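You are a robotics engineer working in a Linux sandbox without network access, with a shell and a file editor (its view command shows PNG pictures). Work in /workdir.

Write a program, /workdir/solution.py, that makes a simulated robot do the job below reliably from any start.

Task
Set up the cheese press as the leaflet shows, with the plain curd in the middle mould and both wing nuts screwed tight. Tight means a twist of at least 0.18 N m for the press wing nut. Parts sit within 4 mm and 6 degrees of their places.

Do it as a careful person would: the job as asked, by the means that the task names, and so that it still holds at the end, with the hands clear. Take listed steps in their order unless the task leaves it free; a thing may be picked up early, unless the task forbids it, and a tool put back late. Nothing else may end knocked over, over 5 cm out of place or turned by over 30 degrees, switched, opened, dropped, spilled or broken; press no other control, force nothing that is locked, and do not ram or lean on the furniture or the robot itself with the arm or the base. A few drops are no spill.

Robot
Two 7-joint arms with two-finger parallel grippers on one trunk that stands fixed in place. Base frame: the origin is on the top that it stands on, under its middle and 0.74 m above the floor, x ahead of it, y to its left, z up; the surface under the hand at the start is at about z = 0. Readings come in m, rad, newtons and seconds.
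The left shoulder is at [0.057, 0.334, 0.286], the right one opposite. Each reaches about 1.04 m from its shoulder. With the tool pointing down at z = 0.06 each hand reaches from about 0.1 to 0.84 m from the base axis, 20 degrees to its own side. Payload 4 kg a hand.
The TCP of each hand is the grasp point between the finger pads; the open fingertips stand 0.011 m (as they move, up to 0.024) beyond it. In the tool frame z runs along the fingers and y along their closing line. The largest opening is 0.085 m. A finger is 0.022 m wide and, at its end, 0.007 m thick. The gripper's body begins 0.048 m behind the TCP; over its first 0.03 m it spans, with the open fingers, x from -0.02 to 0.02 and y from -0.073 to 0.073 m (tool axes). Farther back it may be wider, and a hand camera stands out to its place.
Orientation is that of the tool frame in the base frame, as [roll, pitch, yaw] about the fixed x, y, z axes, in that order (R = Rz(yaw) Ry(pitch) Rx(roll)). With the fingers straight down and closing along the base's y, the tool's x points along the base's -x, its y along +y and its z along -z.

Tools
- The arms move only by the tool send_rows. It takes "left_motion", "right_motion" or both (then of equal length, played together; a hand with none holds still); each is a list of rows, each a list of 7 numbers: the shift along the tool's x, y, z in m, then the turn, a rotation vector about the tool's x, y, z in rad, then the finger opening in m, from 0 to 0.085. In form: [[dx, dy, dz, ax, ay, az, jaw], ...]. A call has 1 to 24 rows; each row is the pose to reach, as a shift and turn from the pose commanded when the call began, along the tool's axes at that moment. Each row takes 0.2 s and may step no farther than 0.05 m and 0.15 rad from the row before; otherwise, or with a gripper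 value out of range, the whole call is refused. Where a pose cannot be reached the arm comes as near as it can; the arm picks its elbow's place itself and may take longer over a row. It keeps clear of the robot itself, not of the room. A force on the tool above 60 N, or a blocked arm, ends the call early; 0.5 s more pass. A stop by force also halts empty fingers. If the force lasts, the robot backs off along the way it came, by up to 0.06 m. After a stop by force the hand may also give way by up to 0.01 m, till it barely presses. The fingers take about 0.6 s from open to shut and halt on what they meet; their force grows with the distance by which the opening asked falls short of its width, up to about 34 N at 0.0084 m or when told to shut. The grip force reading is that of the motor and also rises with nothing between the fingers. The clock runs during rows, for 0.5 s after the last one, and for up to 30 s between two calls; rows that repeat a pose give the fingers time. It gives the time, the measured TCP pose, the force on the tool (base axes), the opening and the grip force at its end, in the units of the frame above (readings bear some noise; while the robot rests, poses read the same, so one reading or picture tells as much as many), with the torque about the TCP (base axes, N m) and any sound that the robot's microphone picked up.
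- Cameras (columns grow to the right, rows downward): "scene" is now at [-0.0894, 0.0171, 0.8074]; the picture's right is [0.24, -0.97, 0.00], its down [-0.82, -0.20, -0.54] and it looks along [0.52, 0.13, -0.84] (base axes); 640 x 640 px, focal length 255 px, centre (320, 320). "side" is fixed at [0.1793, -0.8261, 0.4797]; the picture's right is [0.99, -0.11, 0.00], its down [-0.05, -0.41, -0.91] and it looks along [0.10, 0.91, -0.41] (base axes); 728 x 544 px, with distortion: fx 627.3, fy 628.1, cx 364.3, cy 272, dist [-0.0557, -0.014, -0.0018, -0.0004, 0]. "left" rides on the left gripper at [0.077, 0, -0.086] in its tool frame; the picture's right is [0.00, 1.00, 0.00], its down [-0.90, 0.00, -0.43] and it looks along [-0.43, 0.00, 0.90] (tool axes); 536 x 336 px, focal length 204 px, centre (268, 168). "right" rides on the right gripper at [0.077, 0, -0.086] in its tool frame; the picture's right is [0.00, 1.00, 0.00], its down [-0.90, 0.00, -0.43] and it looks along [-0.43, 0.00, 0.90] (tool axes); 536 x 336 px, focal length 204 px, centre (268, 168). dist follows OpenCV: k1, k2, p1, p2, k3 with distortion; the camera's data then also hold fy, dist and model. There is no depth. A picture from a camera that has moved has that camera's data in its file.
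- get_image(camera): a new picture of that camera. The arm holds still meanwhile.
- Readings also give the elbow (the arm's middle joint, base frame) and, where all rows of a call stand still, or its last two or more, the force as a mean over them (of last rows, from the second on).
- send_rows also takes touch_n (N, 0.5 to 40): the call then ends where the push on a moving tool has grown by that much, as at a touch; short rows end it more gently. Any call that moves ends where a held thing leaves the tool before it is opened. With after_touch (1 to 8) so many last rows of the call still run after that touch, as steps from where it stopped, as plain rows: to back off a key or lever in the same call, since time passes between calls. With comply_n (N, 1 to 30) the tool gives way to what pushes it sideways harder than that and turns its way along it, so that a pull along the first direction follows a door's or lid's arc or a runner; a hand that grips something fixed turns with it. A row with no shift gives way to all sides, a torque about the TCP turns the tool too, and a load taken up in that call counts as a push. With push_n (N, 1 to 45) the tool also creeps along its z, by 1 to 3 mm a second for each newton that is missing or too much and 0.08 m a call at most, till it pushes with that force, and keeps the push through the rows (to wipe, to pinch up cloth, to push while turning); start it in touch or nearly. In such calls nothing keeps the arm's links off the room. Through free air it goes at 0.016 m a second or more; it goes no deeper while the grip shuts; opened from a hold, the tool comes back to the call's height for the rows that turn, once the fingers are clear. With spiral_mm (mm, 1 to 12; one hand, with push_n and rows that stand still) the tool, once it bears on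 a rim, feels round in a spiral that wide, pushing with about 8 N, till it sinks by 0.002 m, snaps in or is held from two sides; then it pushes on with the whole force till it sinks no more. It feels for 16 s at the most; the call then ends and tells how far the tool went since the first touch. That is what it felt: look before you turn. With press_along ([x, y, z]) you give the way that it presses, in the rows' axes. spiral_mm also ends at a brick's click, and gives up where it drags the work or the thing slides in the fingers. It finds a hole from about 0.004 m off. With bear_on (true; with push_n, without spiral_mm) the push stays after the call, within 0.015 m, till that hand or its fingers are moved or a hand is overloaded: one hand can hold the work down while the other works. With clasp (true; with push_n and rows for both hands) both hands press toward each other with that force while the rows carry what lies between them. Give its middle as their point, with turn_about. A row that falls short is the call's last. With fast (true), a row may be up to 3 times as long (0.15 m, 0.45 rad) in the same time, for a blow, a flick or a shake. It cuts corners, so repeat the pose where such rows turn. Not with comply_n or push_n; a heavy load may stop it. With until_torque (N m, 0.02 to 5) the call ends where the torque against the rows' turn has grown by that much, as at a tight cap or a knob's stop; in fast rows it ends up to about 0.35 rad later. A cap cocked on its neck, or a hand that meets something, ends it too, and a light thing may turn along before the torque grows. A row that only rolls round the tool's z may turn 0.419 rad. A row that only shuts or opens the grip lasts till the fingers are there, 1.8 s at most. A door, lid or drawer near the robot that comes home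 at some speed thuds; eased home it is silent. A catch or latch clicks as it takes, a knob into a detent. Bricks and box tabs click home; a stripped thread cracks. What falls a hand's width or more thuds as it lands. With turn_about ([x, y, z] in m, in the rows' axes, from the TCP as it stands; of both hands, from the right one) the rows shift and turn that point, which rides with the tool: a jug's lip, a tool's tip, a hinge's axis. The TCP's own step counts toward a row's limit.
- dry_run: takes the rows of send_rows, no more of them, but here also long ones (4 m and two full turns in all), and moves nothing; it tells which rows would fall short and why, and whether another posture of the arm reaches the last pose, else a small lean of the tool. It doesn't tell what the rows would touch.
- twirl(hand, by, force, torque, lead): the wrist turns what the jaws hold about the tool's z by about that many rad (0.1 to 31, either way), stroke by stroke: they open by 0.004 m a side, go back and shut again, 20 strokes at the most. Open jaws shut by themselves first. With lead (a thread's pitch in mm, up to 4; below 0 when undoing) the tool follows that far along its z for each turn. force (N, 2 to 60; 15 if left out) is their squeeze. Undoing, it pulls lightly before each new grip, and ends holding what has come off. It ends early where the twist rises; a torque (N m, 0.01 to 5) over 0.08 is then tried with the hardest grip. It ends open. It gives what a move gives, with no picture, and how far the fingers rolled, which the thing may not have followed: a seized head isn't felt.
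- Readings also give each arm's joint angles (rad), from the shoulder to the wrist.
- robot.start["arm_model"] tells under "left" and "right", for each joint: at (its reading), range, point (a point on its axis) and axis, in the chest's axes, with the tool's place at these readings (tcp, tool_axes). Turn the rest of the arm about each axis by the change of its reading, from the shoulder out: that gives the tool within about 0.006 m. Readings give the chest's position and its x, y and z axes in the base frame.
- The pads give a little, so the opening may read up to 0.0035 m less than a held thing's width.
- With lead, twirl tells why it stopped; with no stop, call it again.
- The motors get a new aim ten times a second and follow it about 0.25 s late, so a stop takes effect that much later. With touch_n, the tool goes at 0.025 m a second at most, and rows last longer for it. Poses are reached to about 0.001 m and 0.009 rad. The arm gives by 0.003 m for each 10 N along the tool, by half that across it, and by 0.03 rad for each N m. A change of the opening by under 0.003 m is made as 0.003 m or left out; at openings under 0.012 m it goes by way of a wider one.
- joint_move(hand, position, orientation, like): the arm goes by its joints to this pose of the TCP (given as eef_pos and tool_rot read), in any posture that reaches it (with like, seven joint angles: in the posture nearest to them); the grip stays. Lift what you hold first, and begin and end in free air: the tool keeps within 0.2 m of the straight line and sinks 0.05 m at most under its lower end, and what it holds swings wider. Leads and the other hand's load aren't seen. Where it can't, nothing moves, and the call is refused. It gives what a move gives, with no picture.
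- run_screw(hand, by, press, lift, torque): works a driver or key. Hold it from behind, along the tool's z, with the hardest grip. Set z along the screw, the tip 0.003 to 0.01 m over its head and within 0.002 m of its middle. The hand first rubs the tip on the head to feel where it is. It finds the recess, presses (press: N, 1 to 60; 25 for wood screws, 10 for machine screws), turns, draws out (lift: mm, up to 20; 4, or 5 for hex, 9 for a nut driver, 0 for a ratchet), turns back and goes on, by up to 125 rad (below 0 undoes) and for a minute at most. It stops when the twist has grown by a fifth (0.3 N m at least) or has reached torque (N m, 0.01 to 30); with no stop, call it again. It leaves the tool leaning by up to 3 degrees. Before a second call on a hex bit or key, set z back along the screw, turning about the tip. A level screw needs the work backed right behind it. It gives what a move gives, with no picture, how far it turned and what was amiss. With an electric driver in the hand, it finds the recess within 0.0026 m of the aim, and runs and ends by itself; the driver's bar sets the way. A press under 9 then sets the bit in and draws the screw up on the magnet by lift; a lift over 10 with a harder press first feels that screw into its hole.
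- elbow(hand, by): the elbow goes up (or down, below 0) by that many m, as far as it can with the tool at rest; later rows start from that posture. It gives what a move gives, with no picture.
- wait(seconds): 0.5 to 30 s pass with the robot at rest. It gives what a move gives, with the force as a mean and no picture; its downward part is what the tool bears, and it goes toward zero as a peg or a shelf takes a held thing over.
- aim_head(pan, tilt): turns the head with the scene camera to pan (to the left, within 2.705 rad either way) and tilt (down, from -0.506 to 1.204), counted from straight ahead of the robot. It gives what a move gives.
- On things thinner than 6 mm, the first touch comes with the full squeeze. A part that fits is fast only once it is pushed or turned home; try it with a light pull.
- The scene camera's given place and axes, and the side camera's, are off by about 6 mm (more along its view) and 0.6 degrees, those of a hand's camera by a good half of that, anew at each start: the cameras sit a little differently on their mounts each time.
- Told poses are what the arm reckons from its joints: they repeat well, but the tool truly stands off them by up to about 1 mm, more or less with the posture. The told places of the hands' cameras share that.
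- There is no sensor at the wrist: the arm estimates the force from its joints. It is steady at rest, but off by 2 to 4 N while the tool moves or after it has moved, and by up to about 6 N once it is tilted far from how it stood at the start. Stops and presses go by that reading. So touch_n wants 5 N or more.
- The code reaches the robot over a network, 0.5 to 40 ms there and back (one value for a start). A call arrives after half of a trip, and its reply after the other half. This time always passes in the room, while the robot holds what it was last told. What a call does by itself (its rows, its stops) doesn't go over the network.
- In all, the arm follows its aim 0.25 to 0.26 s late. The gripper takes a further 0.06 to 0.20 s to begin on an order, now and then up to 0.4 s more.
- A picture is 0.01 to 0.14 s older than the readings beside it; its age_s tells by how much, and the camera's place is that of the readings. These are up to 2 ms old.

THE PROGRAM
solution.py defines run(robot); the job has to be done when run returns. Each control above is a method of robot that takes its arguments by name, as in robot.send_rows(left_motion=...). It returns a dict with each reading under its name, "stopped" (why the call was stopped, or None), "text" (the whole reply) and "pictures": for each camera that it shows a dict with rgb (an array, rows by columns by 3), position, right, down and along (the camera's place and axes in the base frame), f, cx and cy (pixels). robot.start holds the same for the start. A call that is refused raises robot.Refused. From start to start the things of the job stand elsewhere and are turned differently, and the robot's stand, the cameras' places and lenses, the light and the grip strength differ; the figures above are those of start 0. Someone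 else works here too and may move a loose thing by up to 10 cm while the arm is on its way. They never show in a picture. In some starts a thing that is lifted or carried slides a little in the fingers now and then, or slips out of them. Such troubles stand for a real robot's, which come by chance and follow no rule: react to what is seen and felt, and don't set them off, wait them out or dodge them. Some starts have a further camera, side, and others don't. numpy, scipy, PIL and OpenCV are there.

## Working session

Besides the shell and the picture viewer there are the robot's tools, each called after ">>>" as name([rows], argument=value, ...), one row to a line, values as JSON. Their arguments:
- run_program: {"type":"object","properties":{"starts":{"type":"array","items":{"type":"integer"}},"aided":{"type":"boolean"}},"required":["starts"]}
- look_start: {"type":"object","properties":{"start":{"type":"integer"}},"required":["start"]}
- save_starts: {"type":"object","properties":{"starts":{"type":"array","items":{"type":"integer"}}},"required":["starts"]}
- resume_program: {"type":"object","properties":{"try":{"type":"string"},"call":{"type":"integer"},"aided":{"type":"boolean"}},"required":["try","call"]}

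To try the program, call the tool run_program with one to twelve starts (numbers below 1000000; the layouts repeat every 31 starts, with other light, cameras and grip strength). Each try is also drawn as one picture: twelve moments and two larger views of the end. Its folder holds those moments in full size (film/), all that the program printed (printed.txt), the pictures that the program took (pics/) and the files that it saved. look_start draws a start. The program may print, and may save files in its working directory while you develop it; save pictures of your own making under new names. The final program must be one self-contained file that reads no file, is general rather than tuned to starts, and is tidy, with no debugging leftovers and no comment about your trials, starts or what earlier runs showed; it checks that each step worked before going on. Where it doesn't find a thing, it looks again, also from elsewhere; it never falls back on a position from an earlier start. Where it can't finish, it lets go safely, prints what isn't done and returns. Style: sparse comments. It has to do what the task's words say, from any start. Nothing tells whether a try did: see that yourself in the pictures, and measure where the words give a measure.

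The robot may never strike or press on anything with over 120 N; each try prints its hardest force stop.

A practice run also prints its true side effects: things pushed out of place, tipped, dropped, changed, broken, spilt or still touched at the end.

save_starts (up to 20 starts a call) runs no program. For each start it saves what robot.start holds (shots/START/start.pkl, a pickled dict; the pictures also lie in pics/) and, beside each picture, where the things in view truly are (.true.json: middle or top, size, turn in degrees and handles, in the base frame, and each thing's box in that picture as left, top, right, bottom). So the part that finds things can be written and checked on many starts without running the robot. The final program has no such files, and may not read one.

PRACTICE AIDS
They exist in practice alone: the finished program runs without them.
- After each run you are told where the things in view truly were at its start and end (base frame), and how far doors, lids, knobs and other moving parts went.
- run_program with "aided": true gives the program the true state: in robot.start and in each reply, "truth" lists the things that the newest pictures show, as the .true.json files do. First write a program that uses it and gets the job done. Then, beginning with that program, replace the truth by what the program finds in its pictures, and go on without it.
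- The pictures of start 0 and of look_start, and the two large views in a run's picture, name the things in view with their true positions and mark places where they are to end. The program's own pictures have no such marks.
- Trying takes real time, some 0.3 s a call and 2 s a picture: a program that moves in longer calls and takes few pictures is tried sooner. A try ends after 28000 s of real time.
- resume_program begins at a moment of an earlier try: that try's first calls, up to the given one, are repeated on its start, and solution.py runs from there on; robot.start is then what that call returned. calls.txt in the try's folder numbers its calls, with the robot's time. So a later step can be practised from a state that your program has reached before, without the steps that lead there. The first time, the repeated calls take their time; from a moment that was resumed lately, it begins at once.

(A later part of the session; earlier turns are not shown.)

```bash
cd /workdir; cat dev/p6_job.py
```

```text
# ---------------------------------------------------------------- the job

CRUISE, FALLEN = 0.235, 40 * DEG
LOOKOUTS = [(0.46, 0.36, 15), (0.46, 0.11, 15), (0.26, 0.08, 30), (0.28, 0.30, 30)]
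MORE_LOOKOUTS = [(0.17, 0.12, 35), (0.36, 0.2, 20), (0.5, 0.25, 10), (0.4, 0.5, 20), (0.24, 0.52, 30), (0.38, -0.03, 20)]
SPINS = np.arange(24) * 15 * DEG
NUT_SEAT, PITCH, TIGHT = 151.5, 1.5 * MM, 0.3

# The leaflet's steps: the part, the number of the earlier part that carries it (0 is the foot), and in that one's frame
# the place along it, the height of the seat and the height at which the two begin to engage (mm).
STEPS = ([(PAN, 0, 0, FOOT_TOP, ROD_TOP), (PLATE, 1, 0, 4, 11)]
         + [(MOULD, 2, x, 12, 16) for x in (BOSS_X, 0, -BOSS_X)]
         + [(CHILLI, 3, 0, 4, 43), (PLAIN, 4, 0, 4, 43), (HERB, 5, 0, 4, 43)]
         + [(FOLLOWER, mould, 0, 30, 43) for mould in (3, 4, 5)]
         + [(kind, 0, x, z, ROD_TOP) for kind, z in ((WOOD_BAR, 101.5), (SPRING, 115.5), (RED_BAR, 139.5), (WASHER, 147.5), (NUT, NUT_SEAT))
            for x in ((0,) if kind.long else (ROD_X, -ROD_X))])


def grasp(kind, hold, spin):
    """The tool's pose in the frame of the part."""
    lean, height, aside = hold
    R = down(spin, lean * DEG)
    tips = Z * (height + 11 * abs(np.sin(lean * DEG))) * MM - turn(spin * Z) @ X * aside * MM
    return Pose(tips - tip(HOLDS[kind][0] * MM) * R[:, 2], R)


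def opening(width):
    return min(OPEN, width + (0.006 if width < 0.018 else 0.014))


def spins(kind):
    return SPINS if kind.round else (0, np.pi)


def upright_tool(place, tips, yaw, jaw):
    return Pose(np.r_[place[:2], tips + tip(jaw)], down(yaw))


def right_way_up(thing):
    if thing.kind.two_way and thing.pose.R[2, 2] < 0:
        thing.pose = thing.pose * Pose(Z * thing.kind.height, turn(np.pi * X))
    return thing


class Seat:
    """Where a part belongs: on a base thing, at x and z (mm) in its frame; it begins to engage at the height mouth."""

    def __init__(self, kind, base, x, z, mouth):
        self.kind, self.base, self.offset, self.depth = kind, base, np.array([x, 0, z]) * MM, (mouth - z) * MM
        self.on_rod = base.kind is FOOT

    def pose(self, base=None):
        base = base or self.base.pose
        return Pose(base(self.offset), turn(base.yaw * Z))


class Job:
    def __init__(self, robot):
        self.arms = [Arm(robot, 'left'), Arm(robot, 'right')]
        self.loose, self.fitted, self.failed, self.vacant, self.turners = [], [], [], [], []
        self.room = self.foot = None

    # ------------------------------------------------------------ getting about

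    def clearance(self, points, but=()):
        return min(0.03, self.room.distance(points), *(t.distance(points) for t in self.loose + self.fitted if t not in but))

    def screens(self, thing):
        return [(t.shape, t.pose) for t in self.loose + self.fitted
                if t is not thing and t.distance(thing.pose(thing.shape.corners)) < 0.029]

    def outline(self, arm, tool, jaw=None):
        points = gripper_points(round(max(arm.width, jaw or 0), 2))
        if arm.held:
            points = np.vstack([points] + [arm.grip(part[0]) for part in arm.held.shape.fixed])
        return tool(points)

    def travel(self, arm, target, jaw=None):
        for other in self.arms:
            if other is not arm and np.linalg.norm(other.tool.p - other.home.p) > 0.05:
                self.park(other)
        self.cross(arm, target, jaw)

    def park(self, arm):
        self.cross(arm, arm.home, OPEN)
        if arm.wound_up:
            arm.unwind(arm.home)

    def cross(self, arm, target, jaw):
        """Up, across and down, no higher than the things on the way call for."""
        start, points = arm.aim, self.outline(arm, Pose(), jaw)
        shares = np.linspace(0, 1, 8 + int(np.linalg.norm(target.p - start.p) / 0.015))
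        for floor in np.arange(0.062, 0.21, 0.012) if self.room else [0.2]:
            a, b = (p + Z * max(0, floor - p(points)[:, 2].min()) for p in (start, target))
            laps = arm.laps(a, b, arm.joints[6]) if len(shares) > 14 or np.linalg.norm(a.R - b.R) > 0.5 else 0
            gaps = [self.clearance(p(points), [arm.held]) for p in between(a, b, shares, laps)] if self.room else [0]
            if min(gaps) > max(0.005, min(0.014, gaps[0] - 0.002, gaps[-1] - 0.002)):
                break
        if a.p[2] > start.p[2] + 0.002:
            arm.go(a)
        arm.go(b, jaw, laps=laps)
        if b.p[2] > target.p[2] + 0.002:
            arm.go(target)

    # ------------------------------------------------------------ looking round

    def look_from(self, arm, lookouts):
        views = []
        for x, y, lean in lookouts:
            R = down(0, lean * DEG)
            self.travel(arm, Pose(np.array([x, y * arm.side, 0.345]) - R @ CAMERA.p, R), OPEN)
            views.append(arm.look())
        return views

    def look_closely(self, arm, tool, top, end_above=True):
        """Pictures from above the tool pose and from beside that place."""
        above = tool + Z * (max(0.068, top + 0.03) - tool(pad(OPEN, 1).corners)[:, 2].min())
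        ahead, left = unit(-tool.R[:, 0] * (1, 1, 0)), unit(tool.R[:, 1] * (1, 1, 0))
        aside = max((above + 0.02 * Z + a * ahead + b * left for a in (0.045, 0, -0.03) for b in (0.045, -0.045)),
                    key=lambda p: min(self.clearance(p(gripper_points(OPEN))), 0.012) + min(arm.ease(p), 0.2) / 10)
        views = []
        for pose in (aside, above) if end_above else (above, aside):
            self.travel(arm, pose, OPEN)
            views.append(arm.look())
        return views

    def begin(self):
        for arm in self.arms:
            x, y, z = arm.tool.p
            arm.go(Pose((min(x, 0.4), y, max(z, 0.34)), arm.tool.R), OPEN)
        for arm in self.arms:
            arm.unwind(arm.home)
        views = []
        for arm in self.arms:
            own = []
            for lookouts in (LOOKOUTS, MORE_LOOKOUTS):
                own += self.look_from(arm, lookouts)
                arm.white = board_white(own)
                for view in own:
                    view.set_white(arm.white)
                found = detect([FOOT], own, [], Room(own))
                if found:
                    break
            else:
                raise Trouble('the foot of the press is not in sight')
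            foot = found[0].pose
            for back, yaw in ((0.05, 90), (0.09, 180)):
                self.travel(arm, Pose((foot.p[0] - back, foot.p[1], CRUISE), down(arm.side * yaw * DEG)), OPEN)
                own.append(arm.look())
            arm.mount = calibrate(own, foot)
            note(arm.name, 'mount', (arm.mount.p - CAMERA.p) / MM, turn_of(arm.mount.R @ CAMERA.R.T) / DEG, 'white', arm.white)  #D
            for view in own:
                view.set_mount(arm.mount)
            views += own
        self.room = Room(views)
        self.foot = locate(FOOT, foot.p, foot.yaw, views, 15)
        level = Pose(np.r_[self.foot.pose.p[:2], BOARD_TOP], turn(self.foot.pose.yaw % np.pi * Z))
        self.foot.pose = fit(FOOT.shape, level, views, (1, 1, 0.01), (0.001, 0.001, 1))
        self.fitted = [self.foot]
        self.take_stock(views)
        checkpoint(self)  #D

    def take_stock(self, views):
        kinds = [t.kind for t in self.loose + self.fitted]
        wanted = [kind for kind in KINDS for _ in range(kind.count - kinds.count(kind))]
        if set(wanted) & set(SMALL_STEEL):
            wanted += SMALL_STEEL
        self.loose += [right_way_up(t) for t in detect(wanted, views, self.loose + self.fitted, self.room)]
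        note('stock', [(t.kind.name[:7], *(t.middle / MM).round().astype(int).tolist(), round(t.pose.tilt / DEG), round(float(t.score), 2)) for t in self.loose])  #D
        snap('survey', views, [(t.shape, t.pose) for t in self.loose])  #D

    def candidates(self, kind):
        """From afar a spring and a wing nut may be taken for each other."""
        return [t for t in self.loose if t.kind is kind or kind in SMALL_STEEL and t.kind in SMALL_STEEL and not t.inspected]

    def choose(self, seat):
        """The part to take next; while there is none, it looks the table over afresh and from more places."""
        kind, views = seat.kind, []
        for lookouts in (LOOKOUTS, MORE_LOOKOUTS):
            if any(t.kind is kind for t in self.loose) or views and self.candidates(kind):
                break
            views += [v for arm in self.arms for v in self.look_from(arm, lookouts)]
            self.loose = [t for t in self.loose if (t.inspected or t.kind not in SMALL_STEEL)
                          and judge(t.kind, t.pose, nearest(views, t.middle), self.screens(t)) > 0.25]
            self.take_stock(views)
        if not self.candidates(kind):
            raise Trouble(f'no {kind.name} is in sight')
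        return min(self.candidates(kind), key=lambda t: 2 * (t.kind is not kind) + (t.pose.tilt > FALLEN) + (t.score < 0.36)
                   + np.linalg.norm(t.middle - seat.pose().p))

    def inspect(self, arm, thing, tool):
        """Measures the part anew from above the tool pose that will take it."""
        views, screens = self.look_closely(arm, tool, thing.pose(thing.shape.corners)[:, 2].max()), self.screens(thing)
        kinds = SMALL_STEEL if thing.kind in SMALL_STEEL and not thing.inspected else (thing.kind,)
        seen = right_way_up(max((locate(k, thing.middle, thing.pose.yaw, views, 10, screens, thing.pose) for k in kinds), key=lambda t: t.score))
        note('  seen', seen.kind.name, '%.2f' % seen.score, 'moved', (seen.middle - thing.middle) / MM, 'z %.1f tilt %.1f' % (seen.pose.p[2] / MM, seen.pose.tilt / DEG))  #D
        if seen.pose.tilt < 2 * DEG:
            bottom, ground = seen.pose.p[2], np.median(self.room.level(seen.pose(seen.shape.core)))
            rests = -(6.5 if seen.kind.long else 4) * MM < bottom - ground < 2.5 * MM
            upright = Pose(np.r_[seen.pose.p[:2], ground if rests else bottom], turn_onto(seen.pose.R[:, 2], Z) @ seen.pose.R)
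            seen.pose = fit(seen.shape, upright, views, (1, 1, 0.15 if rests else 1), (0.01, 0.01, 2), screens=screens)
        snap('see ' + seen.kind.name, views, [(seen.shape, seen.pose)])  #D
        seen.pose = min((seen.pose * Pose(R=turn(s * Z)) for s in spins(seen.kind)), key=lambda p: np.linalg.norm(p.R - thing.pose.R))
        seen.inspected, seen.misses = True, thing.misses
        self.loose[self.loose.index(thing)] = seen
        self.check_there(seen, views[-1])
        return seen

    def check_there(self, thing, view):
        score = judge(thing.kind, thing.pose, [view], self.screens(thing))
        note('  there %.2f' % score)  #D
        if score < max(0.22, 0.5 * thing.score):
            self.loose.remove(thing)
            raise Trouble(f'the {thing.kind.name} is no longer there')

    # ------------------------------------------------------------ planning

    def strain(self, arm, tool, jaw, but=()):
        """What it costs to have the tool there: little where the arm is at ease and the hand is clear of things."""
        ease = min(arm.ease(tool), arm.ease(tool + Z * 0.07))
        if ease < 0:
            return np.inf
        points = tool(gripper_points(round(jaw, 3)))
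        if (points[:, 2] - self.room.level(points)).min() < -0.5 * MM:
            return np.inf
        room = min(self.clearance(points + Z * z, but) for z in (0, 0.015, 0.035))
        aloft = arm.ease(tool + Z * max(0, CRUISE - tool.p[2]))
        memory = sum(12 * np.exp(-np.sum((tool.R - p.R) ** 2) * 4 - np.sum((tool.p - p.p) ** 2) / 0.002) for a, p in self.failed if a is arm)
        return (12 * max(0, 0.35 - ease) + 6 * np.clip(0.3 - aloft, 0, 1) + max(0, 3 - room / (4 * MM)) ** 2 + 30 * (room < 0)
                + 2 * np.linalg.norm(tool.p - arm.shoulder) + memory)

    def release_height(self, tool, jaw):
        """How far above its seat a part must be let go for the fingers to stay clear."""
        points = tool(gripper_points(round(jaw, 3)))
        return next((z for z in np.arange(0, 0.04, 0.5 * MM) if all(t.distance(points + Z * z) > 1.3 * MM for t in self.fitted[1:])), 0.04)

    def seatings(self, arm, seat, held_at):
        """Cost, turn and last joint's angle for each way round that a part held like this can be seated."""
        kind, found = seat.kind, []
        for spin in SPINS if kind is NUT else spins(kind):
            tool = seat.pose() * Pose(R=turn(spin * Z)) * held_at
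            if not kind.long and seat.on_rod:
                tool = tool + Z * (seat.depth + 0.02)
            elif not seat.on_rod:
                tool = tool + Z * max(0.006, seat.depth + 0.01 - HOLDS[kind][1][0][1] * MM)
            cost, roll = self.strain(arm, tool, HOLDS[kind][0] * MM + 0.008, [arm.held]), arm.posture(tool)[6]
            found.append((cost + (kind is NUT) * 2 * abs(roll * arm.side + 2.2), spin, roll))
        return found

    def plan(self, thing, seat):
        """Cost, arm, tool pose in the part's frame and turn at the seat."""
        kind, found = thing.kind, [(np.inf, None, None, 0)]
        for arm, (rank, hold) in itertools.product(self.arms, enumerate(HOLDS[kind][1])):
            ends = self.seatings(arm, seat, grasp(kind, hold, 0))
            for spin in spins(kind):
                tool = thing.pose * grasp(kind, hold, spin)
                if kind is WASHER and hold[1] < 0 and abs(tool.R[:, 1] @ self.foot.pose.R[:, 0]) < 0.985:
                    continue  # the fingers would land on the rails that it lies on
                cost, roll = self.strain(arm, tool, opening(HOLDS[kind][0] * MM), [thing]), arm.posture(tool)[6]
                end_cost, end_spin = min((c + 0.2 * abs(r - roll), s) for c, s, r in ends)
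                found.append((cost + end_cost + 0.7 * rank + 0.1 * abs(abs(roll) - 1.5), arm, grasp(kind, hold, spin), end_spin - spin))
        cost, arm, held_at, spin = min(found, key=lambda f: f[0])
        if arm: note('  plan', arm.name, 'cost %.1f' % cost, 'lean %.0f' % (180 - held_at.tilt / DEG), arm.posture(thing.pose * held_at)[[1, 3, 5, 6]], arm.posture(seat.pose() * Pose(R=turn(spin * Z)) * held_at)[[1, 3, 5, 6]])  #D
        return cost, arm, held_at, spin

    def plan_shift(self, thing):
        """Arm, tool poses for taking and for setting down, and width, to stand a part up or get it to a free place."""
        kind, pose, starts, found = thing.kind, thing.pose, [], []
        fallen = pose.tilt > FALLEN
        width, z = {NUT: (0.037, 0.014), FOLLOWER: (0.044, 0.006)}.get(kind, (HOLDS[kind][0] * MM, kind.height / 2))
        axis = unit(np.cross(pose.R[:, 2], Z)) if FALLEN < pose.tilt < 170 * DEG else pose.R[:, 0 if kind is NUT else 1]
        floor = self.room.level(thing.middle)
        for arm, spin, lean, x in itertools.product(self.arms, (0, np.pi) if fallen else spins(kind), np.array([0, -15, 15, 35, 55]) * DEG,
                                                    (0, 0.04, -0.04) if kind.long else (0,)):
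< truncated lines 277-377 >
... part sits in the fingers now."""
        kind, shape, views, pads = arm.held.kind, arm.held.shape, [v.in_hand() for v in views], arm.grip.inv(Z * 0.014)
        kept = fit(shape, arm.grip, views, (0.7, 0.15, 0.5), (0.2, 0.5 if kind.long else 1.5, 0.2), about=pads)
        angles = np.arange(-6, 7) * (1.5 if kind.long else 4) * DEG
        slid = search(shape, [arm.grip.turned(a * Y, Z * 0.014) for a in angles], views[-1:], lattice(12, 1, (X, Z)))[0][1]
        slid = fit(shape, slid, views[-1:], (1.5, 0.15, 1.5), (0.2, 3, 0.2), about=pads)
        a, b = (support(shape, pose, views[-1:]) for pose in (kept, slid))
        note('  in hand %.2f %.2f' % (a, b), *[np.r_[(p(pads) - arm.grip(pads)) / MM, turn_of(p.R @ arm.grip.R.T)[1] / DEG] for p in (kept, slid)], 'w %.1f' % (arm.width / MM))  #D
        arm.grip = slid if b > 1.15 * a + 0.04 else kept

    def sight(self, arm, seat, views):
        """The seat, as this hand's camera finds it from close by."""
        base = seat.base
        others = [(t.shape, t.pose) for t in self.fitted if t is not base]
        shape, pose = base.shape, base.pose
        if seat.on_rod:
            rods = [part for s in (1, -1) if s * seat.offset[0] >= 0 for part in rod_end(s)]
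            shape = Shape(rods + (FOOT.shape.solids[:1] if seat.kind.long else []), gap=1)

        def sights(x):
            moved = nudge(pose, np.r_[x[:3], 0, 0, x[3]], seat.offset)
            return [(v, shape, v.pose.inv * moved, others + [(arm.held.shape, v.tool * arm.grip)], True) for v in views]
        x = solve(sights, (MM, MM, 0.5 * MM, (0.1 if seat.kind.long else 0.001) * DEG), (3, 2, 1.5, 1.25))
        found = nudge(pose, np.r_[x[:3], 0, 0, x[3]], seat.offset)
        note('  seat', x[:3] / MM, '%.2f' % (x[3] / DEG), 'support', np.array([support(shape, found, [v], others + [(arm.held.shape, v.tool * arm.grip)]) for v in views]))  #D
        for v in views: snap('seat ' + seat.kind.name, [v], [(arm.held.shape, v.tool * arm.grip), (shape, found)])  #D
        return seat.pose(found)

    def line_up(self, arm, seat, spun):
        """Looks at the seat and the held part from beside and over it; returns the part's goal."""
        kind = seat.kind
        hover = seat.pose() * spun * arm.grip.inv + Z * (seat.depth + 0.012)
        away = unit(-hover.R[:, 0] * (1, 1, 0)) * (0.055 if kind.long else 0.048)
        asides = [hover + turn(a * DEG * Z) @ away + Z * 0.006 for a in ((80, -80) if kind.long else (30, -30, 70, -70, 100, -100))]
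        asides = [p for p in asides if arm.ease(p) > 0 and self.clearance(self.outline(arm, p), [arm.held]) > 0.006]
        views = []
        for pose in asides[:2] + [hover]:
            self.travel(arm, pose)
            views.append(arm.look())
        if arm.squeeze < 1:
            raise Slip(f'the {kind.name} is not in the fingers')
        self.measure_grip(arm, views)
        return self.sight(arm, seat, views) * spun

    def enter(self, arm, seat, tool, lowest, attempt):
        """Lowers the held part into the seat's mouth; returns whether it went in."""
        marks = arm.grip(np.array([[s * ROD_X * MM * seat.kind.long, 0, 0] for s in (1, -1)]))
        arm.settle(tool + Z * (seat.depth + 0.003), marks, 0.35 * MM)
        if seat.kind is NUT:
            return self.start_thread(arm, tool + Z * seat.depth)
        inside = tool + Z * max(lowest, seat.depth - 0.008)
        for _ in range(2):
            touched = arm.feel(inside, 0.006, 6)
            note('  enter', touched, (arm.tool.p - tool.p) / MM, 'depth %.1f release %.1f' % (seat.depth / MM, lowest / MM), arm.force)  #D
            if not touched or arm.tool.p[2] - inside.p[2] < 2.5 * MM:
                return True
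            if arm.tool.p[2] - tool.p[2] < seat.depth + MM:
                break
        snap('enter ' + seat.kind.name, [arm.look()], [(seat.kind.shape, arm.tool * arm.grip)])  #D
        if attempt and seat.kind not in CURDS:
            arm.send([arm.aim] * 3, push_n=8, spiral_mm=2.5, press_along=(arm.aim.R.T @ -Z).tolist())
            note('  spiral', (arm.tool.p - tool.p) / MM)  #D
        return arm.tool.p[2] - inside.p[2] < 2.5 * MM

    def put(self, arm, seat, spin):
        for attempt in range(4):
            goal = self.line_up(arm, seat, Pose(R=turn(spin * Z)))
            tool = goal * arm.grip.inv
            lowest = self.release_height(tool, arm.width + 0.008)
            if self.enter(arm, seat, tool, lowest, attempt):
                break
            arm.go(arm.aim + Z * 0.012, step=0.005)
        else:
            raise Trouble(f'the {seat.kind.name} does not go in')
        if seat.kind is not NUT:
            tool = tool + (arm.aim.p - tool.p) * (1, 1, 0) * (np.linalg.norm((arm.aim.p - tool.p)[:2]) > 1.2 * MM)
            for _ in range(3):
                if arm.tool.p[2] - tool.p[2] > max(lowest, 0.004) + 0.002:
                    arm.feel(tool + Z * max(lowest, 0.004), 0.025, 10)
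            if arm.tool.p[2] - tool.p[2] > lowest + 0.0015:
                arm.feel(tool + Z * (lowest or -0.003), 0.008, 6)
        note('  down', (arm.tool.p - tool.p) / MM, arm.force)  #D
        thing = arm.held
        thing.pose = arm.tool * arm.grip if seat.kind is NUT else goal
        self.let_go(arm)
        return thing

    def press_down(self, arm, seat, place):
        """Pushes a spring or a washer that hangs on its rod down with the fingertips."""
        tool = min((upright_tool(place, seat.pose().p[2] + seat.kind.height, yaw, 0.012) for yaw in SPINS), key=lambda p: -arm.ease(p))
        self.travel(arm, tool + Z * (seat.depth + 0.012), 0.012)
        arm.settle(tool + Z * (seat.depth + 0.008), np.zeros((1, 3)), 0.5 * MM)
        arm.feel(tool, 0.01, 10)
        note('  pressed', (arm.tool.p - tool.p) / MM)  #D
        arm.rise(seat.depth + 0.01)

    def check_seated(self, arm, seat, thing, presses=2):
        """Looks whether the part sits at its pose, and counts it as fitted if so."""
        goal, kind, tool = thing.pose, thing.kind, arm.aim
        arm.rise(0.02)
        views = self.look_closely(arm, tool, max(goal.p[2] + kind.height, seat.pose().p[2] + seat.depth), False)
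        screens = [(t.shape, t.pose) for t in self.fitted]
        shifts = np.vstack([lattice(2, 1) + Z * z for z in np.arange(0, seat.depth + 0.004, 2 * MM)])
        merits = scores(thing.shape, goal, views, shifts, 0, screens, most=200) * np.where(shifts[:, 2] > 0, 1, 1.1)
        pose = fit(thing.shape, goal + shifts[merits.argmax()], views, 1, (1, 1, 0.7), (2, 1.5, 1.25), screens)
        thing.score, off = judge(kind, pose, views, screens), pose.p - goal.p
        note('  placed', off / MM, 'yaw %.2f tilt %.1f' % (wrap(pose.yaw - goal.yaw) / DEG, pose.tilt / DEG), 'judge %.2f' % thing.score)  #D
        snap('placed ' + kind.name, views, [(thing.shape, pose)])  #D
        if thing.score > 0.3 and np.abs(off).max() < 3.5 * MM and pose.tilt < 5 * DEG:
            yaw = self.foot.pose.yaw + wrap(pose.yaw - self.foot.pose.yaw, np.pi) * kind.long
            thing.pose = Pose(np.r_[pose.p[:2], seat.pose().p[2]], turn(yaw * Z))
            return
        if kind in (SPRING, WASHER) and presses:
            self.press_down(arm, seat, goal.p)
            return self.check_seated(arm, seat, thing, presses - 1)
        thing.pose = pose
        if thing.score < 0.3:
            self.loose.remove(thing)
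        raise Trouble(f'the {kind.name} does not sit right')

    def recover(self):
        """Puts back what a hand still holds, and lifts the hands off the work."""
        for arm in self.arms:
            if arm.held and arm.squeeze < 1:
                self.loose.remove(arm.held)
                arm.held = None
            if arm.held:
                self.set_down(arm, arm.held.pose * arm.grip.inv)
            elif arm.tool(pad(arm.jaw, 1).corners)[:, 2].min() < 0.2:
                arm.set_jaw(arm.width + 0.008 * (arm.squeeze > 1))
                arm.rise(0.04)

    def try_seat(self, seat):
        """One try at filling the seat; returns the part that now sits there, if any."""
        thing = self.choose(seat)
        if thing.kind is not seat.kind:
            thing.kind, thing.shape, thing.pose = seat.kind, seat.kind.shape, Pose(thing.middle - seat.kind.shape.middle)
        cost, arm, held_at, spin = self.plan(thing, seat) if thing.pose.tilt < FALLEN else (np.inf,) * 4
        if cost > 28 or thing.misses in (2, 4):
            return self.shift(thing)
        self.pick(arm, thing, held_at)
        try:
            thing = self.put(arm, seat, spin)
        except Slip:
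            if seat.kind is NUT or np.linalg.norm(((arm.tool * arm.grip).p - seat.pose().p)[:2]) > 0.015:
                raise
            thing, arm.held = arm.held, None
            thing.pose = seat.pose()
        if seat.kind is NUT:
            self.turners.append(arm)
            arm.rise(0.03)
        else:
            self.check_seated(arm, seat, thing)
        return thing

    def insist(self, step, what):
        for _ in range(9):
            try:
                self.recover() if any(arm.held for arm in self.arms) else None
                result = step()
                if result:
                    return result
            except Trouble as trouble:
                note('  TROUBLE', trouble, [(a.width, a.squeeze) for a in self.arms])  #D
                try:
                    self.recover()
                except Trouble:
                    pass
        raise Trouble(what)

    # ------------------------------------------------------------ the wing nuts

    def start_thread(self, arm, tool):
        """Turns the held nut on the rod's end until a light pull shows that the thread has it."""
        touched = arm.feel(tool + Z * -0.005, 0.005, 5)
        axis = (arm.aim * arm.grip).p
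        note('  on rod', touched, (arm.tool.p - tool.p) / MM)  #D
        for _ in range(2):
            arm.roll(0.95 * np.pi, 0.14, axis, push_n=5)
            start = arm.tool
            note('  turned', (arm.tool.p - tool.p) / MM, arm.force, arm.joints[6], arm.width)  #D
            if arm.feel(start + Z * 0.005, 0.004, 5) and arm.feel(start + Z * 0.005, 0.004, 5) and arm.tool.p[2] < start.p[2] + 0.003:
                arm.go(start)
                return True
            note('  loose', (arm.tool.p - tool.p) / MM)  #D
            arm.feel(start + Z * -0.002, 0.005, 5)
        return False

    def screw(self, nut, arm, until=None):
        """Turns a nut by its hub, half a turn at a stroke, down to the height until or else till it is tight."""
        tips = self.foot.pose.p[2] + (NUT_SEAT + 2.5) * MM

        def tool_at(yaw):
            return upright_tool(nut.pose.p, tips, yaw, 0.015)

        def room_to_turn(yaw):
            return np.pi / 2 - arm.side * arm.posture(tool_at(yaw))[6]
        if arm.wound_up:
            self.park(arm)
        yaw = min((nut.pose.yaw, nut.pose.yaw + np.pi), key=lambda a: abs(room_to_turn(a) - 2.7))
        views, screens = self.look_closely(arm, tool_at(yaw), nut.pose.p[2] + NUT.height), [(t.shape, t.pose) for t in self.fitted if t is not nut]
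        poses = [Pose(nut.pose.p, turn((nut.pose.yaw + a * DEG) * Z)) for a in range(-84, 90, 6)]
        shifts = np.vstack([lattice(2, 1) + Z * z * MM for z in (-3, -1.5, 0, 1.5, 3)])
        pose = fit(NUT.shape, search(NUT.shape, poses, views, shifts, 1, screens)[0][1], views, 1, (0.1, 0.1, 4), screens=screens)
        note('  nut', (pose.p - nut.pose.p) / MM, 'z %.1f' % ((pose.p[2] - self.foot.pose.p[2]) / MM), 'yaw %.0f' % (wrap(pose.yaw - nut.pose.yaw) / DEG), 'judge %.2f' % judge(NUT, pose, views, screens))  #D
        snap('nut', views, [(NUT.shape, pose)])  #D
        yaw, nut.pose = yaw + wrap(pose.yaw - nut.pose.yaw), Pose((pose.p + nut.pose.p) / 2, pose.R)
        arm.go(tool_at(yaw) + Z * 0.03, 0.05)
        if arm.feel(tool_at(yaw)) and arm.feel(tool_at(yaw)):
            raise Trouble('the fingers met something beside a wing nut')
        free, turned, twist = arm.twist(), 0.0, 0.0
        while twist < TIGHT and turned < 22 * np.pi and not (until and nut.pose.p[2] < until):
            if room_to_turn(yaw) < 1:
                arm.roll(-np.pi, 0.4)
                yaw += np.pi
            arm.go(tool_at(yaw))
            arm.grasp(0.004)
            if arm.squeeze < 5:
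                raise Trouble('a wing nut is not between the fingers')
            left = np.clip(room_to_turn(yaw), 1, 4.2)
            while left > 0.05 and twist < TIGHT:
                before, slow = arm.tool, twist > 0.12
                stopped = arm.roll(min(left, 0.05) if slow else left, 0.14, until_torque=TIGHT)
                angle = -wrap(arm.tool.yaw - before.yaw + left / 2) + left / 2
                yaw, left, turned = yaw - angle, left - max(angle, 0.02), turned + angle
                nut.pose = Pose(nut.pose.p - Z * PITCH * angle / (2 * np.pi), turn(yaw * Z))
                twist = arm.twist() - free if stopped or slow or arm.torque[2] - free > 0.15 else 0.0
                note('    stroke', stopped, '%.2f total %.1f twist %.2f w %.1f' % (angle, turned / np.pi, twist, arm.width / MM), (arm.tool.p - tool_at(yaw).p) / MM, arm.force, 'q7 %.2f' % arm.joints[6])  #D
            arm.set_jaw(0.05)
        arm.twist()  #D
        arm.rise(0.045)
        if twist < TIGHT and not until:
            raise Trouble('a wing nut does not get tight')
        return turned + 1e-3

    def tighten(self):
        """Runs the first nut down to its washer, so that the bars stay level, then tightens the two by turns."""
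        pairs = list(zip(self.fitted[-2:], self.turners))
        washer = self.foot.pose.p[2] + (NUT_SEAT + 1.2) * MM
        self.insist(lambda: self.screw(*pairs[0], until=washer), 'the wing nuts are not screwed down')
        for k in range(1, 7):
            if self.insist(lambda: self.screw(*pairs[k % 2]), 'the wing nuts are not tight') < 0.9 and k > 2:
                break

    def assemble(self):
        for kind, base, *place in STEPS[len(self.fitted) - 1:]:
            seat = Seat(kind, self.fitted[base], *place)
            note('==', kind.name, seat.offset / MM)  #D
            thing = self.insist(lambda: self.try_seat(seat), f'the {kind.name} and the parts after it are not in place')
            self.loose.remove(thing)
            self.fitted.append(thing)
            checkpoint(self)  #D
        note('== tighten')  #D
        self.tighten()

    def withdraw(self):
        for arm in self.arms:
            try:
                if arm.held:
                    self.let_go(arm)
                if np.linalg.norm(arm.tool.p - arm.home.p) > 0.05:
                    self.cross(arm, arm.home, None)
            except Trouble as trouble:
                print(f'The {arm.name} hand is not withdrawn:', trouble)


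def run(robot):
    job = Job(robot)
    try:
        if not restore(job):  #D
         job.begin()
        job.assemble()
    except Trouble as trouble:
        print('Not finished:', trouble)
    job.withdraw()
```

>>> run_program(starts=[3,2,8,10,17,25])

```text
start 3: the program ran to its end; ended at 726 s after 514 calls; force stops 0; side effects: none; picture: runs/022_start3/film.png
truly, at the start (base frame, m): cheese press foot middle [0.38, 0.0, 0.088], turned -90.0 degrees; whey pan middle [0.495, 0.275, 0.014], turned -90.0 degrees; draining plate middle [0.405, 0.29, 0.016], turned -90.0 degrees; cheese mould middle [0.495, -0.21, 0.03], turned -90.0 degrees; chilli curd middle [0.404, -0.272, 0.021], turned 119.0 degrees; cheese follower middle [0.335, -0.21, 0.024], turned -90.0 degrees; cheese mould middle [0.495, -0.295, 0.03], turned -90.0 degrees; plain curd middle [0.423, -0.367, 0.021], turned -36.0 degrees; cheese follower middle [0.335, -0.295, 0.024], turned -90.0 degrees; cheese mould middle [0.495, -0.38, 0.03], turned -90.0 degrees; herb curd middle [0.415, -0.21, 0.021], turned -90.0 degrees; cheese follower middle [0.345, -0.375, 0.024], turned 175.0 degrees; wooden press bar middle [0.312, 0.27, 0.025], turned -90.0 degrees; red press bar middle [0.252, 0.27, 0.022], turned -90.0 degrees; press spring middle [0.151, -0.09, 0.012], turned -65.0 degrees; brass press washer middle [0.255, -0.196, 0.017], turned -90.0 degrees
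truly, at the end (base frame, m): cheese press foot middle [0.38, 0.0, 0.088], turned -90.0 degrees; whey pan middle [0.38, 0.001, 0.038], turned -90.0 degrees; draining plate middle [0.381, 0.0, 0.044], turned -90.0 degrees; cheese mould middle [0.381, 0.065, 0.07], turned -34.0 degrees; chilli curd middle [0.38, 0.066, 0.065], turned 136.0 degrees; cheese follower middle [0.335, -0.21, 0.024], turned -90.0 degrees; cheese mould middle [0.381, -0.001, 0.07], turned -46.0 degrees; plain curd middle [0.381, -0.001, 0.065], turned -4.0 degrees; cheese follower middle [0.335, -0.295, 0.024], turned -90.0 degrees; cheese mould middle [0.381, -0.066, 0.07], turned -45.0 degrees; herb curd middle [0.415, -0.21, 0.021], turned -90.0 degrees; cheese follower middle [0.345, -0.375, 0.024], turned 175.0 degrees; wooden press bar middle [0.312, 0.27, 0.025], turned -90.0 degrees; red press bar middle [0.252, 0.27, 0.022], turned -90.0 degrees; press spring middle [0.151, -0.09, 0.012], turned -65.0 degrees; brass press washer middle [0.255, -0.196, 0.017], turned -90.0 degrees
Not finished: the plain curd and the parts after it are not in place

start 2: the program ran to its end; ended at 854 s after 564 calls; force stops 0; side effects: none; picture: runs/022_start2/film.png
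truly, at the start (base frame, m): cheese press foot middle [0.38, 0.0, 0.088], turned -90.0 degrees; whey pan middle [0.495, 0.275, 0.014], turned -90.0 degrees; draining plate middle [0.405, 0.29, 0.016], turned -90.0 degrees; cheese mould middle [0.495, -0.21, 0.03], turned -90.0 degrees; chilli curd middle [0.415, -0.295, 0.021], turned -90.0 degrees; cheese follower middle [0.484, -0.009, 0.024], turned -43.0 degrees; cheese mould middle [0.495, -0.295, 0.03], turned -90.0 degrees; plain curd middle [0.415, -0.38, 0.021], turned -90.0 degrees; cheese follower middle [0.335, -0.295, 0.024], turned -90.0 degrees; cheese mould middle [0.487, -0.427, 0.03], turned 77.0 degrees; herb curd middle [0.352, -0.221, 0.021], turned 88.0 degrees; cheese follower middle [0.322, -0.418, 0.024], turned 52.0 degrees; wooden press bar middle [0.312, 0.27, 0.025], turned -90.0 degrees; red press bar middle [0.252, 0.27, 0.022], turned -90.0 degrees; press spring middle [0.123, 0.028, 0.012], turned -29.0 degrees; brass press washer middle [0.255, -0.196, 0.017], turned -90.0 degrees
truly, at the end (base frame, m): cheese press foot middle [0.38, 0.0, 0.088], turned -90.0 degrees; whey pan middle [0.381, 0.001, 0.038], turned -90.0 degrees; draining plate middle [0.381, 0.001, 0.044], turned -90.0 degrees; cheese mould middle [0.381, 0.067, 0.07], turned -31.0 degrees; chilli curd middle [0.379, 0.066, 0.065], turned -91.0 degrees; cheese follower middle [0.484, -0.009, 0.024], turned -43.0 degrees; cheese mould middle [0.382, 0.002, 0.07], turned -45.0 degrees; plain curd middle [0.382, 0.001, 0.065], turned -50.0 degrees; cheese follower middle [0.335, -0.295, 0.024], turned -90.0 degrees; cheese mould middle [0.381, -0.064, 0.07], turned 122.0 degrees; herb curd middle [0.352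, -0.221, 0.021], turned 88.0 degrees; cheese follower middle [0.322, -0.418, 0.024], turned 52.0 degrees; wooden press bar middle [0.312, 0.27, 0.025], turned -90.0 degrees; red press bar middle [0.252, 0.27, 0.022], turned -90.0 degrees; press spring middle [0.123, 0.028, 0.012], turned -29.0 degrees; brass press washer middle [0.255, -0.196, 0.017], turned -90.0 degrees
Not finished: the plain curd and the parts after it are not in place

start 8: the program ran to its end; ended at 740 s after 517 calls; force stops 0; side effects: none; picture: runs/022_start8/film.png
truly, at the start (base frame, m): cheese press foot middle [0.38, 0.0, 0.088], turned -90.0 degrees; whey pan middle [0.495, 0.275, 0.014], turned -90.0 degrees; draining plate middle [0.405, 0.29, 0.016], turned -90.0 degrees; cheese mould middle [0.495, -0.21, 0.03], turned -90.0 degrees; chilli curd middle [0.415, -0.295, 0.021], turned -90.0 degrees; cheese follower middle [0.335, -0.21, 0.024], turned -90.0 degrees; cheese mould middle [0.495, -0.295, 0.03], turned -90.0 degrees; plain curd middle [0.415, -0.38, 0.021], turned -90.0 degrees; cheese follower middle [0.328, -0.278, 0.024], turned -53.0 degrees; cheese mould middle [0.481, -0.365, 0.03], turned 179.0 degrees; herb curd middle [0.407, -0.221, 0.021], turned 46.0 degrees; cheese follower middle [0.072, -0.127, 0.016], turned 81.0 degrees; wooden press bar middle [0.312, 0.27, 0.025], turned -90.0 degrees; red press bar middle [0.252, 0.27, 0.022], turned -90.0 degrees; press spring middle [0.129, -0.012, 0.012], turned 111.0 degrees; brass press washer middle [0.255, -0.196, 0.017], turned -90.0 degrees
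truly, at the end (base frame, m): cheese press foot middle [0.38, 0.0, 0.088], turned -90.0 degrees; whey pan middle [0.38, 0.0, 0.038], turned -90.0 degrees; draining plate middle [0.381, 0.001, 0.044], turned -90.0 degrees; cheese mould middle [0.381, 0.068, 0.07], turned -35.0 degrees; chilli curd middle [0.383, 0.067, 0.065], turned -82.0 degrees; cheese follower middle [0.335, -0.21, 0.024], turned -90.0 degrees; cheese mould middle [0.381, 0.001, 0.07], turned -45.0 degrees; plain curd middle [0.382, 0.002, 0.065], turned -64.0 degrees; cheese follower middle [0.328, -0.278, 0.024], turned -53.0 degrees; cheese mould middle [0.38, -0.065, 0.07], turned -141.0 degrees; herb curd middle [0.407, -0.221, 0.021], turned 46.0 degrees; cheese follower middle [0.072, -0.127, 0.016], turned 81.0 degrees; wooden press bar middle [0.312, 0.27, 0.025], turned -90.0 degrees; red press bar middle [0.252, 0.27, 0.022], turned -90.0 degrees; press spring middle [0.129, -0.012, 0.012], turned 111.0 degrees; brass press washer middle [0.255, -0.196, 0.017], turned -90.0 degrees
Not finished: the plain curd and the parts after it are not in place

start 10: the program ran to its end; ended at 723 s after 510 calls; force stops 0; side effects: none; picture: runs/022_start10/film.png
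truly, at the start (base frame, m): cheese press foot middle [0.38, 0.0, 0.088], turned -90.0 degrees; whey pan middle [0.491, 0.257, 0.014], turned -93.0 degrees; draining plate middle [0.405, 0.29, 0.016], turned -90.0 degrees; cheese mould middle [0.495, -0.21, 0.03], turned -90.0 degrees; chilli curd middle [0.416, -0.317, 0.021], turned -15.0 degrees; cheese follower middle [0.496, -0.123, 0.024], turned 158.0 degrees; cheese mould middle [0.495, -0.295, 0.03], turned -90.0 degrees; plain curd middle [0.415, -0.38, 0.021], turned -90.0 degrees; cheese follower middle [0.335, -0.295, 0.024], turned -90.0 degrees; cheese mould middle [0.496, -0.393, 0.03], turned -98.0 degrees; herb curd middle [0.341, -0.205, 0.021], turned 23.0 degrees; cheese follower middle [0.343, -0.399, 0.024], turned 11.0 degrees; wooden press bar middle [0.312, 0.27, 0.025], turned -90.0 degrees; red press bar middle [0.252, 0.27, 0.022], turned -90.0 degrees; press spring middle [0.14, -0.056, 0.012], turned 56.0 degrees; brass press washer middle [0.255, -0.196, 0.017], turned -90.0 degrees
truly, at the end (base frame, m): cheese press foot middle [0.38, 0.0, 0.088], turned -90.0 degrees; whey pan middle [0.38, 0.0, 0.038], turned -90.0 degrees; draining plate middle [0.379, 0.0, 0.044], turned -90.0 degrees; cheese mould middle [0.38, 0.067, 0.07], turned -30.0 degrees; chilli curd middle [0.38, 0.067, 0.065], turned 9.0 degrees; cheese follower middle [0.496, -0.123, 0.024], turned 158.0 degrees; cheese mould middle [0.379, 0.0, 0.07], turned -45.0 degrees; plain curd middle [0.377, -0.001, 0.065], turned -55.0 degrees; cheese follower middle [0.335, -0.295, 0.024], turned -90.0 degrees; cheese mould middle [0.379, -0.065, 0.07], turned -52.0 degrees; herb curd middle [0.341, -0.205, 0.021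], turned 23.0 degrees; cheese follower middle [0.343, -0.399, 0.024], turned 11.0 degrees; wooden press bar middle [0.312, 0.27, 0.025], turned -90.0 degrees; red press bar middle [0.252, 0.27, 0.022], turned -90.0 degrees; press spring middle [0.14, -0.056, 0.012], turned 56.0 degrees; brass press washer middle [0.255, -0.196, 0.017], turned -90.0 degrees
Not finished: the plain curd and the parts after it are not in place

start 17: the program ran to its end; ended at 185 s after 100 calls; force stops 0; side effects: none; picture: runs/022_start17/film.png
truly, at the start (base frame, m): cheese press foot middle [0.38, 0.1, 0.088], turned -90.0 degrees; whey pan middle [0.495, 0.375, 0.014], turned -90.0 degrees; draining plate middle [0.405, 0.39, 0.016], turned -90.0 degrees; cheese mould middle [0.495, -0.11, 0.03], turned -90.0 degrees; chilli curd middle [0.427, -0.205, 0.021], turned -70.0 degrees; cheese follower middle [0.335, -0.11, 0.024], turned -90.0 degrees; cheese mould middle [0.495, -0.195, 0.03], turned -90.0 degrees; plain curd middle [0.424, -0.307, 0.021], turned 113.0 degrees; cheese follower middle [0.157, -0.041, 0.016], turned -38.0 degrees; cheese mould middle [0.504, -0.346, 0.026], turned 161.0 degrees; herb curd middle [0.474, 0.05, 0.021], turned 8.0 degrees; cheese follower middle [0.346, -0.315, 0.024], turned -34.0 degrees; wooden press bar middle [0.312, 0.37, 0.025], turned -90.0 degrees; red press bar middle [0.252, 0.37, 0.022], turned -90.0 degrees; press spring middle [0.242, 0.146, 0.02], turned -146.0 degrees; brass press washer middle [0.255, -0.096, 0.017], turned -90.0 degrees
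truly, at the end (base frame, m): cheese press foot middle [0.38, 0.1, 0.088], turned -90.0 degrees; whey pan middle [0.381, 0.1, 0.038], turned -90.0 degrees; draining plate middle [0.405, 0.39, 0.016], turned -90.0 degrees; cheese mould middle [0.495, -0.11, 0.03], turned -90.0 degrees; chilli curd middle [0.427, -0.205, 0.021], turned -70.0 degrees; cheese follower middle [0.335, -0.11, 0.024], turned -90.0 degrees; cheese mould middle [0.495, -0.195, 0.03], turned -90.0 degrees; plain curd middle [0.424, -0.307, 0.021], turned 113.0 degrees; cheese follower middle [0.157, -0.041, 0.016], turned -38.0 degrees; cheese mould middle [0.504, -0.346, 0.026], turned 161.0 degrees; herb curd middle [0.474, 0.05, 0.021], turned 8.0 degrees; cheese follower middle [0.346, -0.315, 0.024], turned -34.0 degrees; wooden press bar middle [0.312, 0.37, 0.025], turned -90.0 degrees; red press bar middle [0.252, 0.37, 0.022], turned -90.0 degrees; press spring middle [0.242, 0.146, 0.02], turned -146.0 degrees; brass press washer middle [0.255, -0.096, 0.017], turned -90.0 degrees
Not finished: the draining plate and the parts after it are not in place
The left hand is not withdrawn: the left hand fell short

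start 25: the program ran to its end; ended at 748 s after 501 calls; force stops 0; side effects: none; picture: runs/022_start25/film.png
truly, at the start (base frame, m): cheese press foot middle [0.374, -0.062, 0.088], turned -90.0 degrees; whey pan middle [0.487, 0.214, 0.014], turned -90.0 degrees; draining plate middle [0.397, 0.228, 0.016], turned -90.0 degrees; cheese mould middle [0.482, -0.212, 0.03], turned 168.0 degrees; chilli curd middle [0.411, -0.357, 0.021], turned -90.0 degrees; cheese follower middle [0.33, -0.272, 0.024], turned -90.0 degrees; cheese mould middle [0.491, -0.356, 0.03], turned -90.0 degrees; plain curd middle [0.403, -0.489, 0.021], turned -100.0 degrees; cheese follower middle [0.331, -0.357, 0.024], turned -90.0 degrees; cheese mould middle [0.491, -0.441, 0.03], turned -90.0 degrees; herb curd middle [0.41, -0.272, 0.021], turned -90.0 degrees; cheese follower middle [0.305, -0.457, 0.024], turned 93.0 degrees; wooden press bar middle [0.304, 0.208, 0.025], turned -90.0 degrees; red press bar middle [0.244, 0.207, 0.022], turned -90.0 degrees; press spring middle [0.232, -0.028, 0.02], turned 40.0 degrees; brass press washer middle [0.25, -0.259, 0.017], turned -90.0 degrees
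truly, at the end (base frame, m): cheese press foot middle [0.374, -0.062, 0.088], turned -90.0 degrees; whey pan middle [0.374, -0.062, 0.038], turned -90.0 degrees; draining plate middle [0.375, -0.061, 0.044], turned -90.0 degrees; cheese mould middle [0.375, 0.005, 0.07], turned -142.0 degrees; chilli curd middle [0.374, 0.007, 0.065], turned -52.0 degrees; cheese follower middle [0.33, -0.272, 0.024], turned -90.0 degrees; cheese mould middle [0.375, -0.061, 0.07], turned -45.0 degrees; plain curd middle [0.403, -0.489, 0.021], turned -100.0 degrees; cheese follower middle [0.331, -0.357, 0.024], turned -90.0 degrees; cheese mould middle [0.375, -0.127, 0.07], turned -44.0 degrees; herb curd middle [0.41, -0.272, 0.021], turned -90.0 degrees; cheese follower middle [0.305, -0.457, 0.024], turned 93.0 degrees; wooden press bar middle [0.304, 0.208, 0.025], turned -90.0 degrees; red press bar middle [0.244, 0.207, 0.022], turned -90.0 degrees; press spring middle [0.232, -0.028, 0.02], turned 40.0 degrees; brass press washer middle [0.25, -0.259, 0.017], turned -90.0 degrees
Not finished: the chilli curd and the parts after it are not in place
```

```bash
cd /workdir; sed -n 275,380p dev/p6_job.py
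```

```text
        for arm, spin, lean, x in itertools.product(self.arms, (0, np.pi) if fallen else spins(kind), np.array([0, -15, 15, 35, 55]) * DEG,
                                                    (0, 0.04, -0.04) if kind.long else (0,)):
            R, point = down(np.arctan2(axis[1], axis[0]) - np.pi / 2 + spin, lean), pose(np.array([x, 0, z]))
            beyond = min(4 * MM, (point[2] - floor - 0.6 * MM - 0.011 * abs(np.sin(lean))) / np.cos(lean))
            tool = Pose(point + (beyond - tip(width)) * R[:, 2], R)
            angle = min(pose.tilt, lean + 20 * DEG if spin else 60 * DEG - lean) if fallen else 0
            cost = self.strain(arm, tool, opening(width), [thing]) + 10 * fallen * (pose.tilt - angle) + abs(lean) + 50 * abs(x)
            starts.append((cost + 8 * (beyond < 2 * MM) + 8 * (kind is NUT and fallen and lean != 0), arm, tool, angle))
        spots = [p for k, p in self.vacant if k.long >= kind.long and np.linalg.norm((p.p - thing.middle)[:2]) > 0.03] + [pose] * int(fallen)
        for (cost, arm, tool, angle), spot in itertools.product(sorted(starts, key=lambda s: s[0])[:4], spots):
            part = pose.turned(axis * angle) if fallen else Pose(pose.p, turn(pose.yaw * Z))
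            for yaw in spot.yaw - pose.yaw + np.arange(0, 2, 1 if kind.long else 0.25) * np.pi:
                end = part.turned(yaw * Z)
                end = end + (spot.p - end(kind.shape.middle)) * (1, 1, 0)
                low = np.vstack([end(kind.shape.corners), (end * pose.inv * tool)(pad(width, 1).corners)])[:, 2].min()
                end = end + Z * (self.room.level(spot.p) - low)
                if self.clearance(end(np.vstack([kind.shape.corners, kind.shape.core])), [thing]) > 0.008:
                    last, again = end * pose.inv * tool, upright_tool(spot.p, 0.03, 0, OPEN)
                    found.append((cost + self.strain(arm, last + Z * MM, opening(width), [thing]) + 2 * np.linalg.norm(last.p - tool.p)
                                  + 10 * min(max(0, abs(a.posture(again)[3] - 1.8) - 0.5) for a in self.arms), arm, tool, last))
        cost, arm, tool, last = min(found + [(np.inf, None, None, None)], key=lambda f: f[0])
        if not np.isfinite(cost):
            raise Trouble(f'the {kind.name} is out of reach')
        note('  shift', arm.name, 'cost %.1f' % cost, tool.p, '%.0f' % (180 - tool.tilt / DEG), last.p, '%.0f' % (180 - last.tilt / DEG))  #D
        return arm, tool, last, width

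    # ------------------------------------------------------------ picking up

    def take(self, arm, thing, held_at, width):
        kind, tool, jaw = thing.kind, thing.pose * held_at, opening(width)
        up, corners = thing.pose.R[:, 2] if thing.pose.tilt < FALLEN else Z, thing.pose(thing.shape.corners)
        thing.misses += 1
        if not arm.reaches(tool):
            raise Trouble(f'the {kind.name} is out of reach this way')
        tips = (tool(pad(jaw, 1).corners) @ up).min()
        near = tool + up * ((corners @ up).max() + 0.007 - tips)
        arm.go(near + Z * max(0, arm.aim.p[2] - near.p[2] - 0.01), jaw)
        blocked = arm.feel(near)
        self.check_there(thing, arm.look())
        if blocked or arm.feel(tool, 0.015):
            note('  touched short', (arm.tool.p - tool.p) / MM)  #D
            if np.linalg.norm(arm.tool.p - tool.p) > 2.5 * MM + max(0, (corners @ up).min() - tips):
                raise Trouble(f'the fingers met something beside the {kind.name}')
            arm.go(arm.tool + Z * 1.2 * MM)
        soft = kind in CURDS
        arm.grasp(width - (5.7 if soft else 5 if kind is MOULD else 9) * MM)
        note('  grip %.1f' % (arm.width / MM), (arm.tool.p - tool.p) / MM, 'F', arm.squeeze)  #D
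        if abs(arm.width - width + (4.5 if soft else 1) * MM) > 2.8 * MM or arm.squeeze < 1.5:
            raise Trouble(f'the fingers missed the {kind.name}')
        arm.held, arm.grip = thing, held_at.inv + (arm.tool.inv * thing.pose)(held_at.p) * (1, 0, 1)
        self.failed.pop()
        thing.misses = 0
        if thing.pose.tilt < 2 * DEG and abs(thing.pose.p[2] - self.room.level(thing.middle)) < 2 * MM:
            self.vacant.append((kind, thing.pose))
        arm.go(arm.aim + up * 0.025, step=0.015)

    def approach(self, arm, thing, tool):
        if arm.wound_up:
            self.park(arm)
        self.failed.append((arm, tool))
        return self.inspect(arm, thing, tool)

    def pick(self, arm, thing, held_at):
        width = HOLDS[thing.kind][0] * MM
        seen = self.approach(arm, thing, thing.pose * held_at)
        before, now = (self.strain(arm, t.pose * held_at, opening(width), [seen]) for t in (thing, seen))
        if seen.kind is not thing.kind or seen.pose.tilt > FALLEN or now > before + 4:
            self.failed.pop()
            raise Trouble(f'the {thing.kind.name} lies otherwise than it seemed')
        self.take(arm, seen, held_at, width)

    def shift(self, thing):
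        """Stands a fallen part up, or takes one that is hard to get at to a free place."""
        first, tool, _, _ = self.plan_shift(thing)
        seen = self.approach(first, thing, tool)
        self.failed.pop()
        if seen.kind is not thing.kind or (seen.pose.tilt > FALLEN) != (thing.pose.tilt > FALLEN):
            return
        arm, tool, last, width = self.plan_shift(seen)
        self.failed.append((arm, tool))
        self.travel(arm, tool + Z * 0.06, OPEN)
        self.take(arm, seen, seen.pose.inv * tool, width)
        self.set_down(arm, last)

    def set_down(self, arm, tool):
        thing = arm.held
        self.travel(arm, tool + Z * 0.02)
        arm.feel(tool + Z * -0.004, 0.012)
        thing.pose = arm.tool * arm.grip
        self.let_go(arm)
        if thing.pose.tilt < FALLEN:
            thing.pose.R = turn_onto(thing.pose.R[:, 2], Z) @ thing.pose.R
        arm.go(arm.aim + Z * 0.05, step=0.015)
        note('  set down', thing.middle)  #D

    def let_go(self, arm):
        arm.held = None
        arm.set_jaw(arm.width + 0.011)

    # ------------------------------------------------------------ putting in place

    def measure_grip(self, arm, views):
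        """How the part sits in the fingers now."""
        kind, shape, views, pads = arm.held.kind, arm.held.shape, [v.in_hand() for v in views], arm.grip.inv(Z * 0.014)
        kept = fit(shape, arm.grip, views, (0.7, 0.15, 0.5), (0.2, 0.5 if kind.long else 1.5, 0.2), about=pads)
        angles = np.arange(-6, 7) * (1.5 if kind.long else 4) * DEG
```

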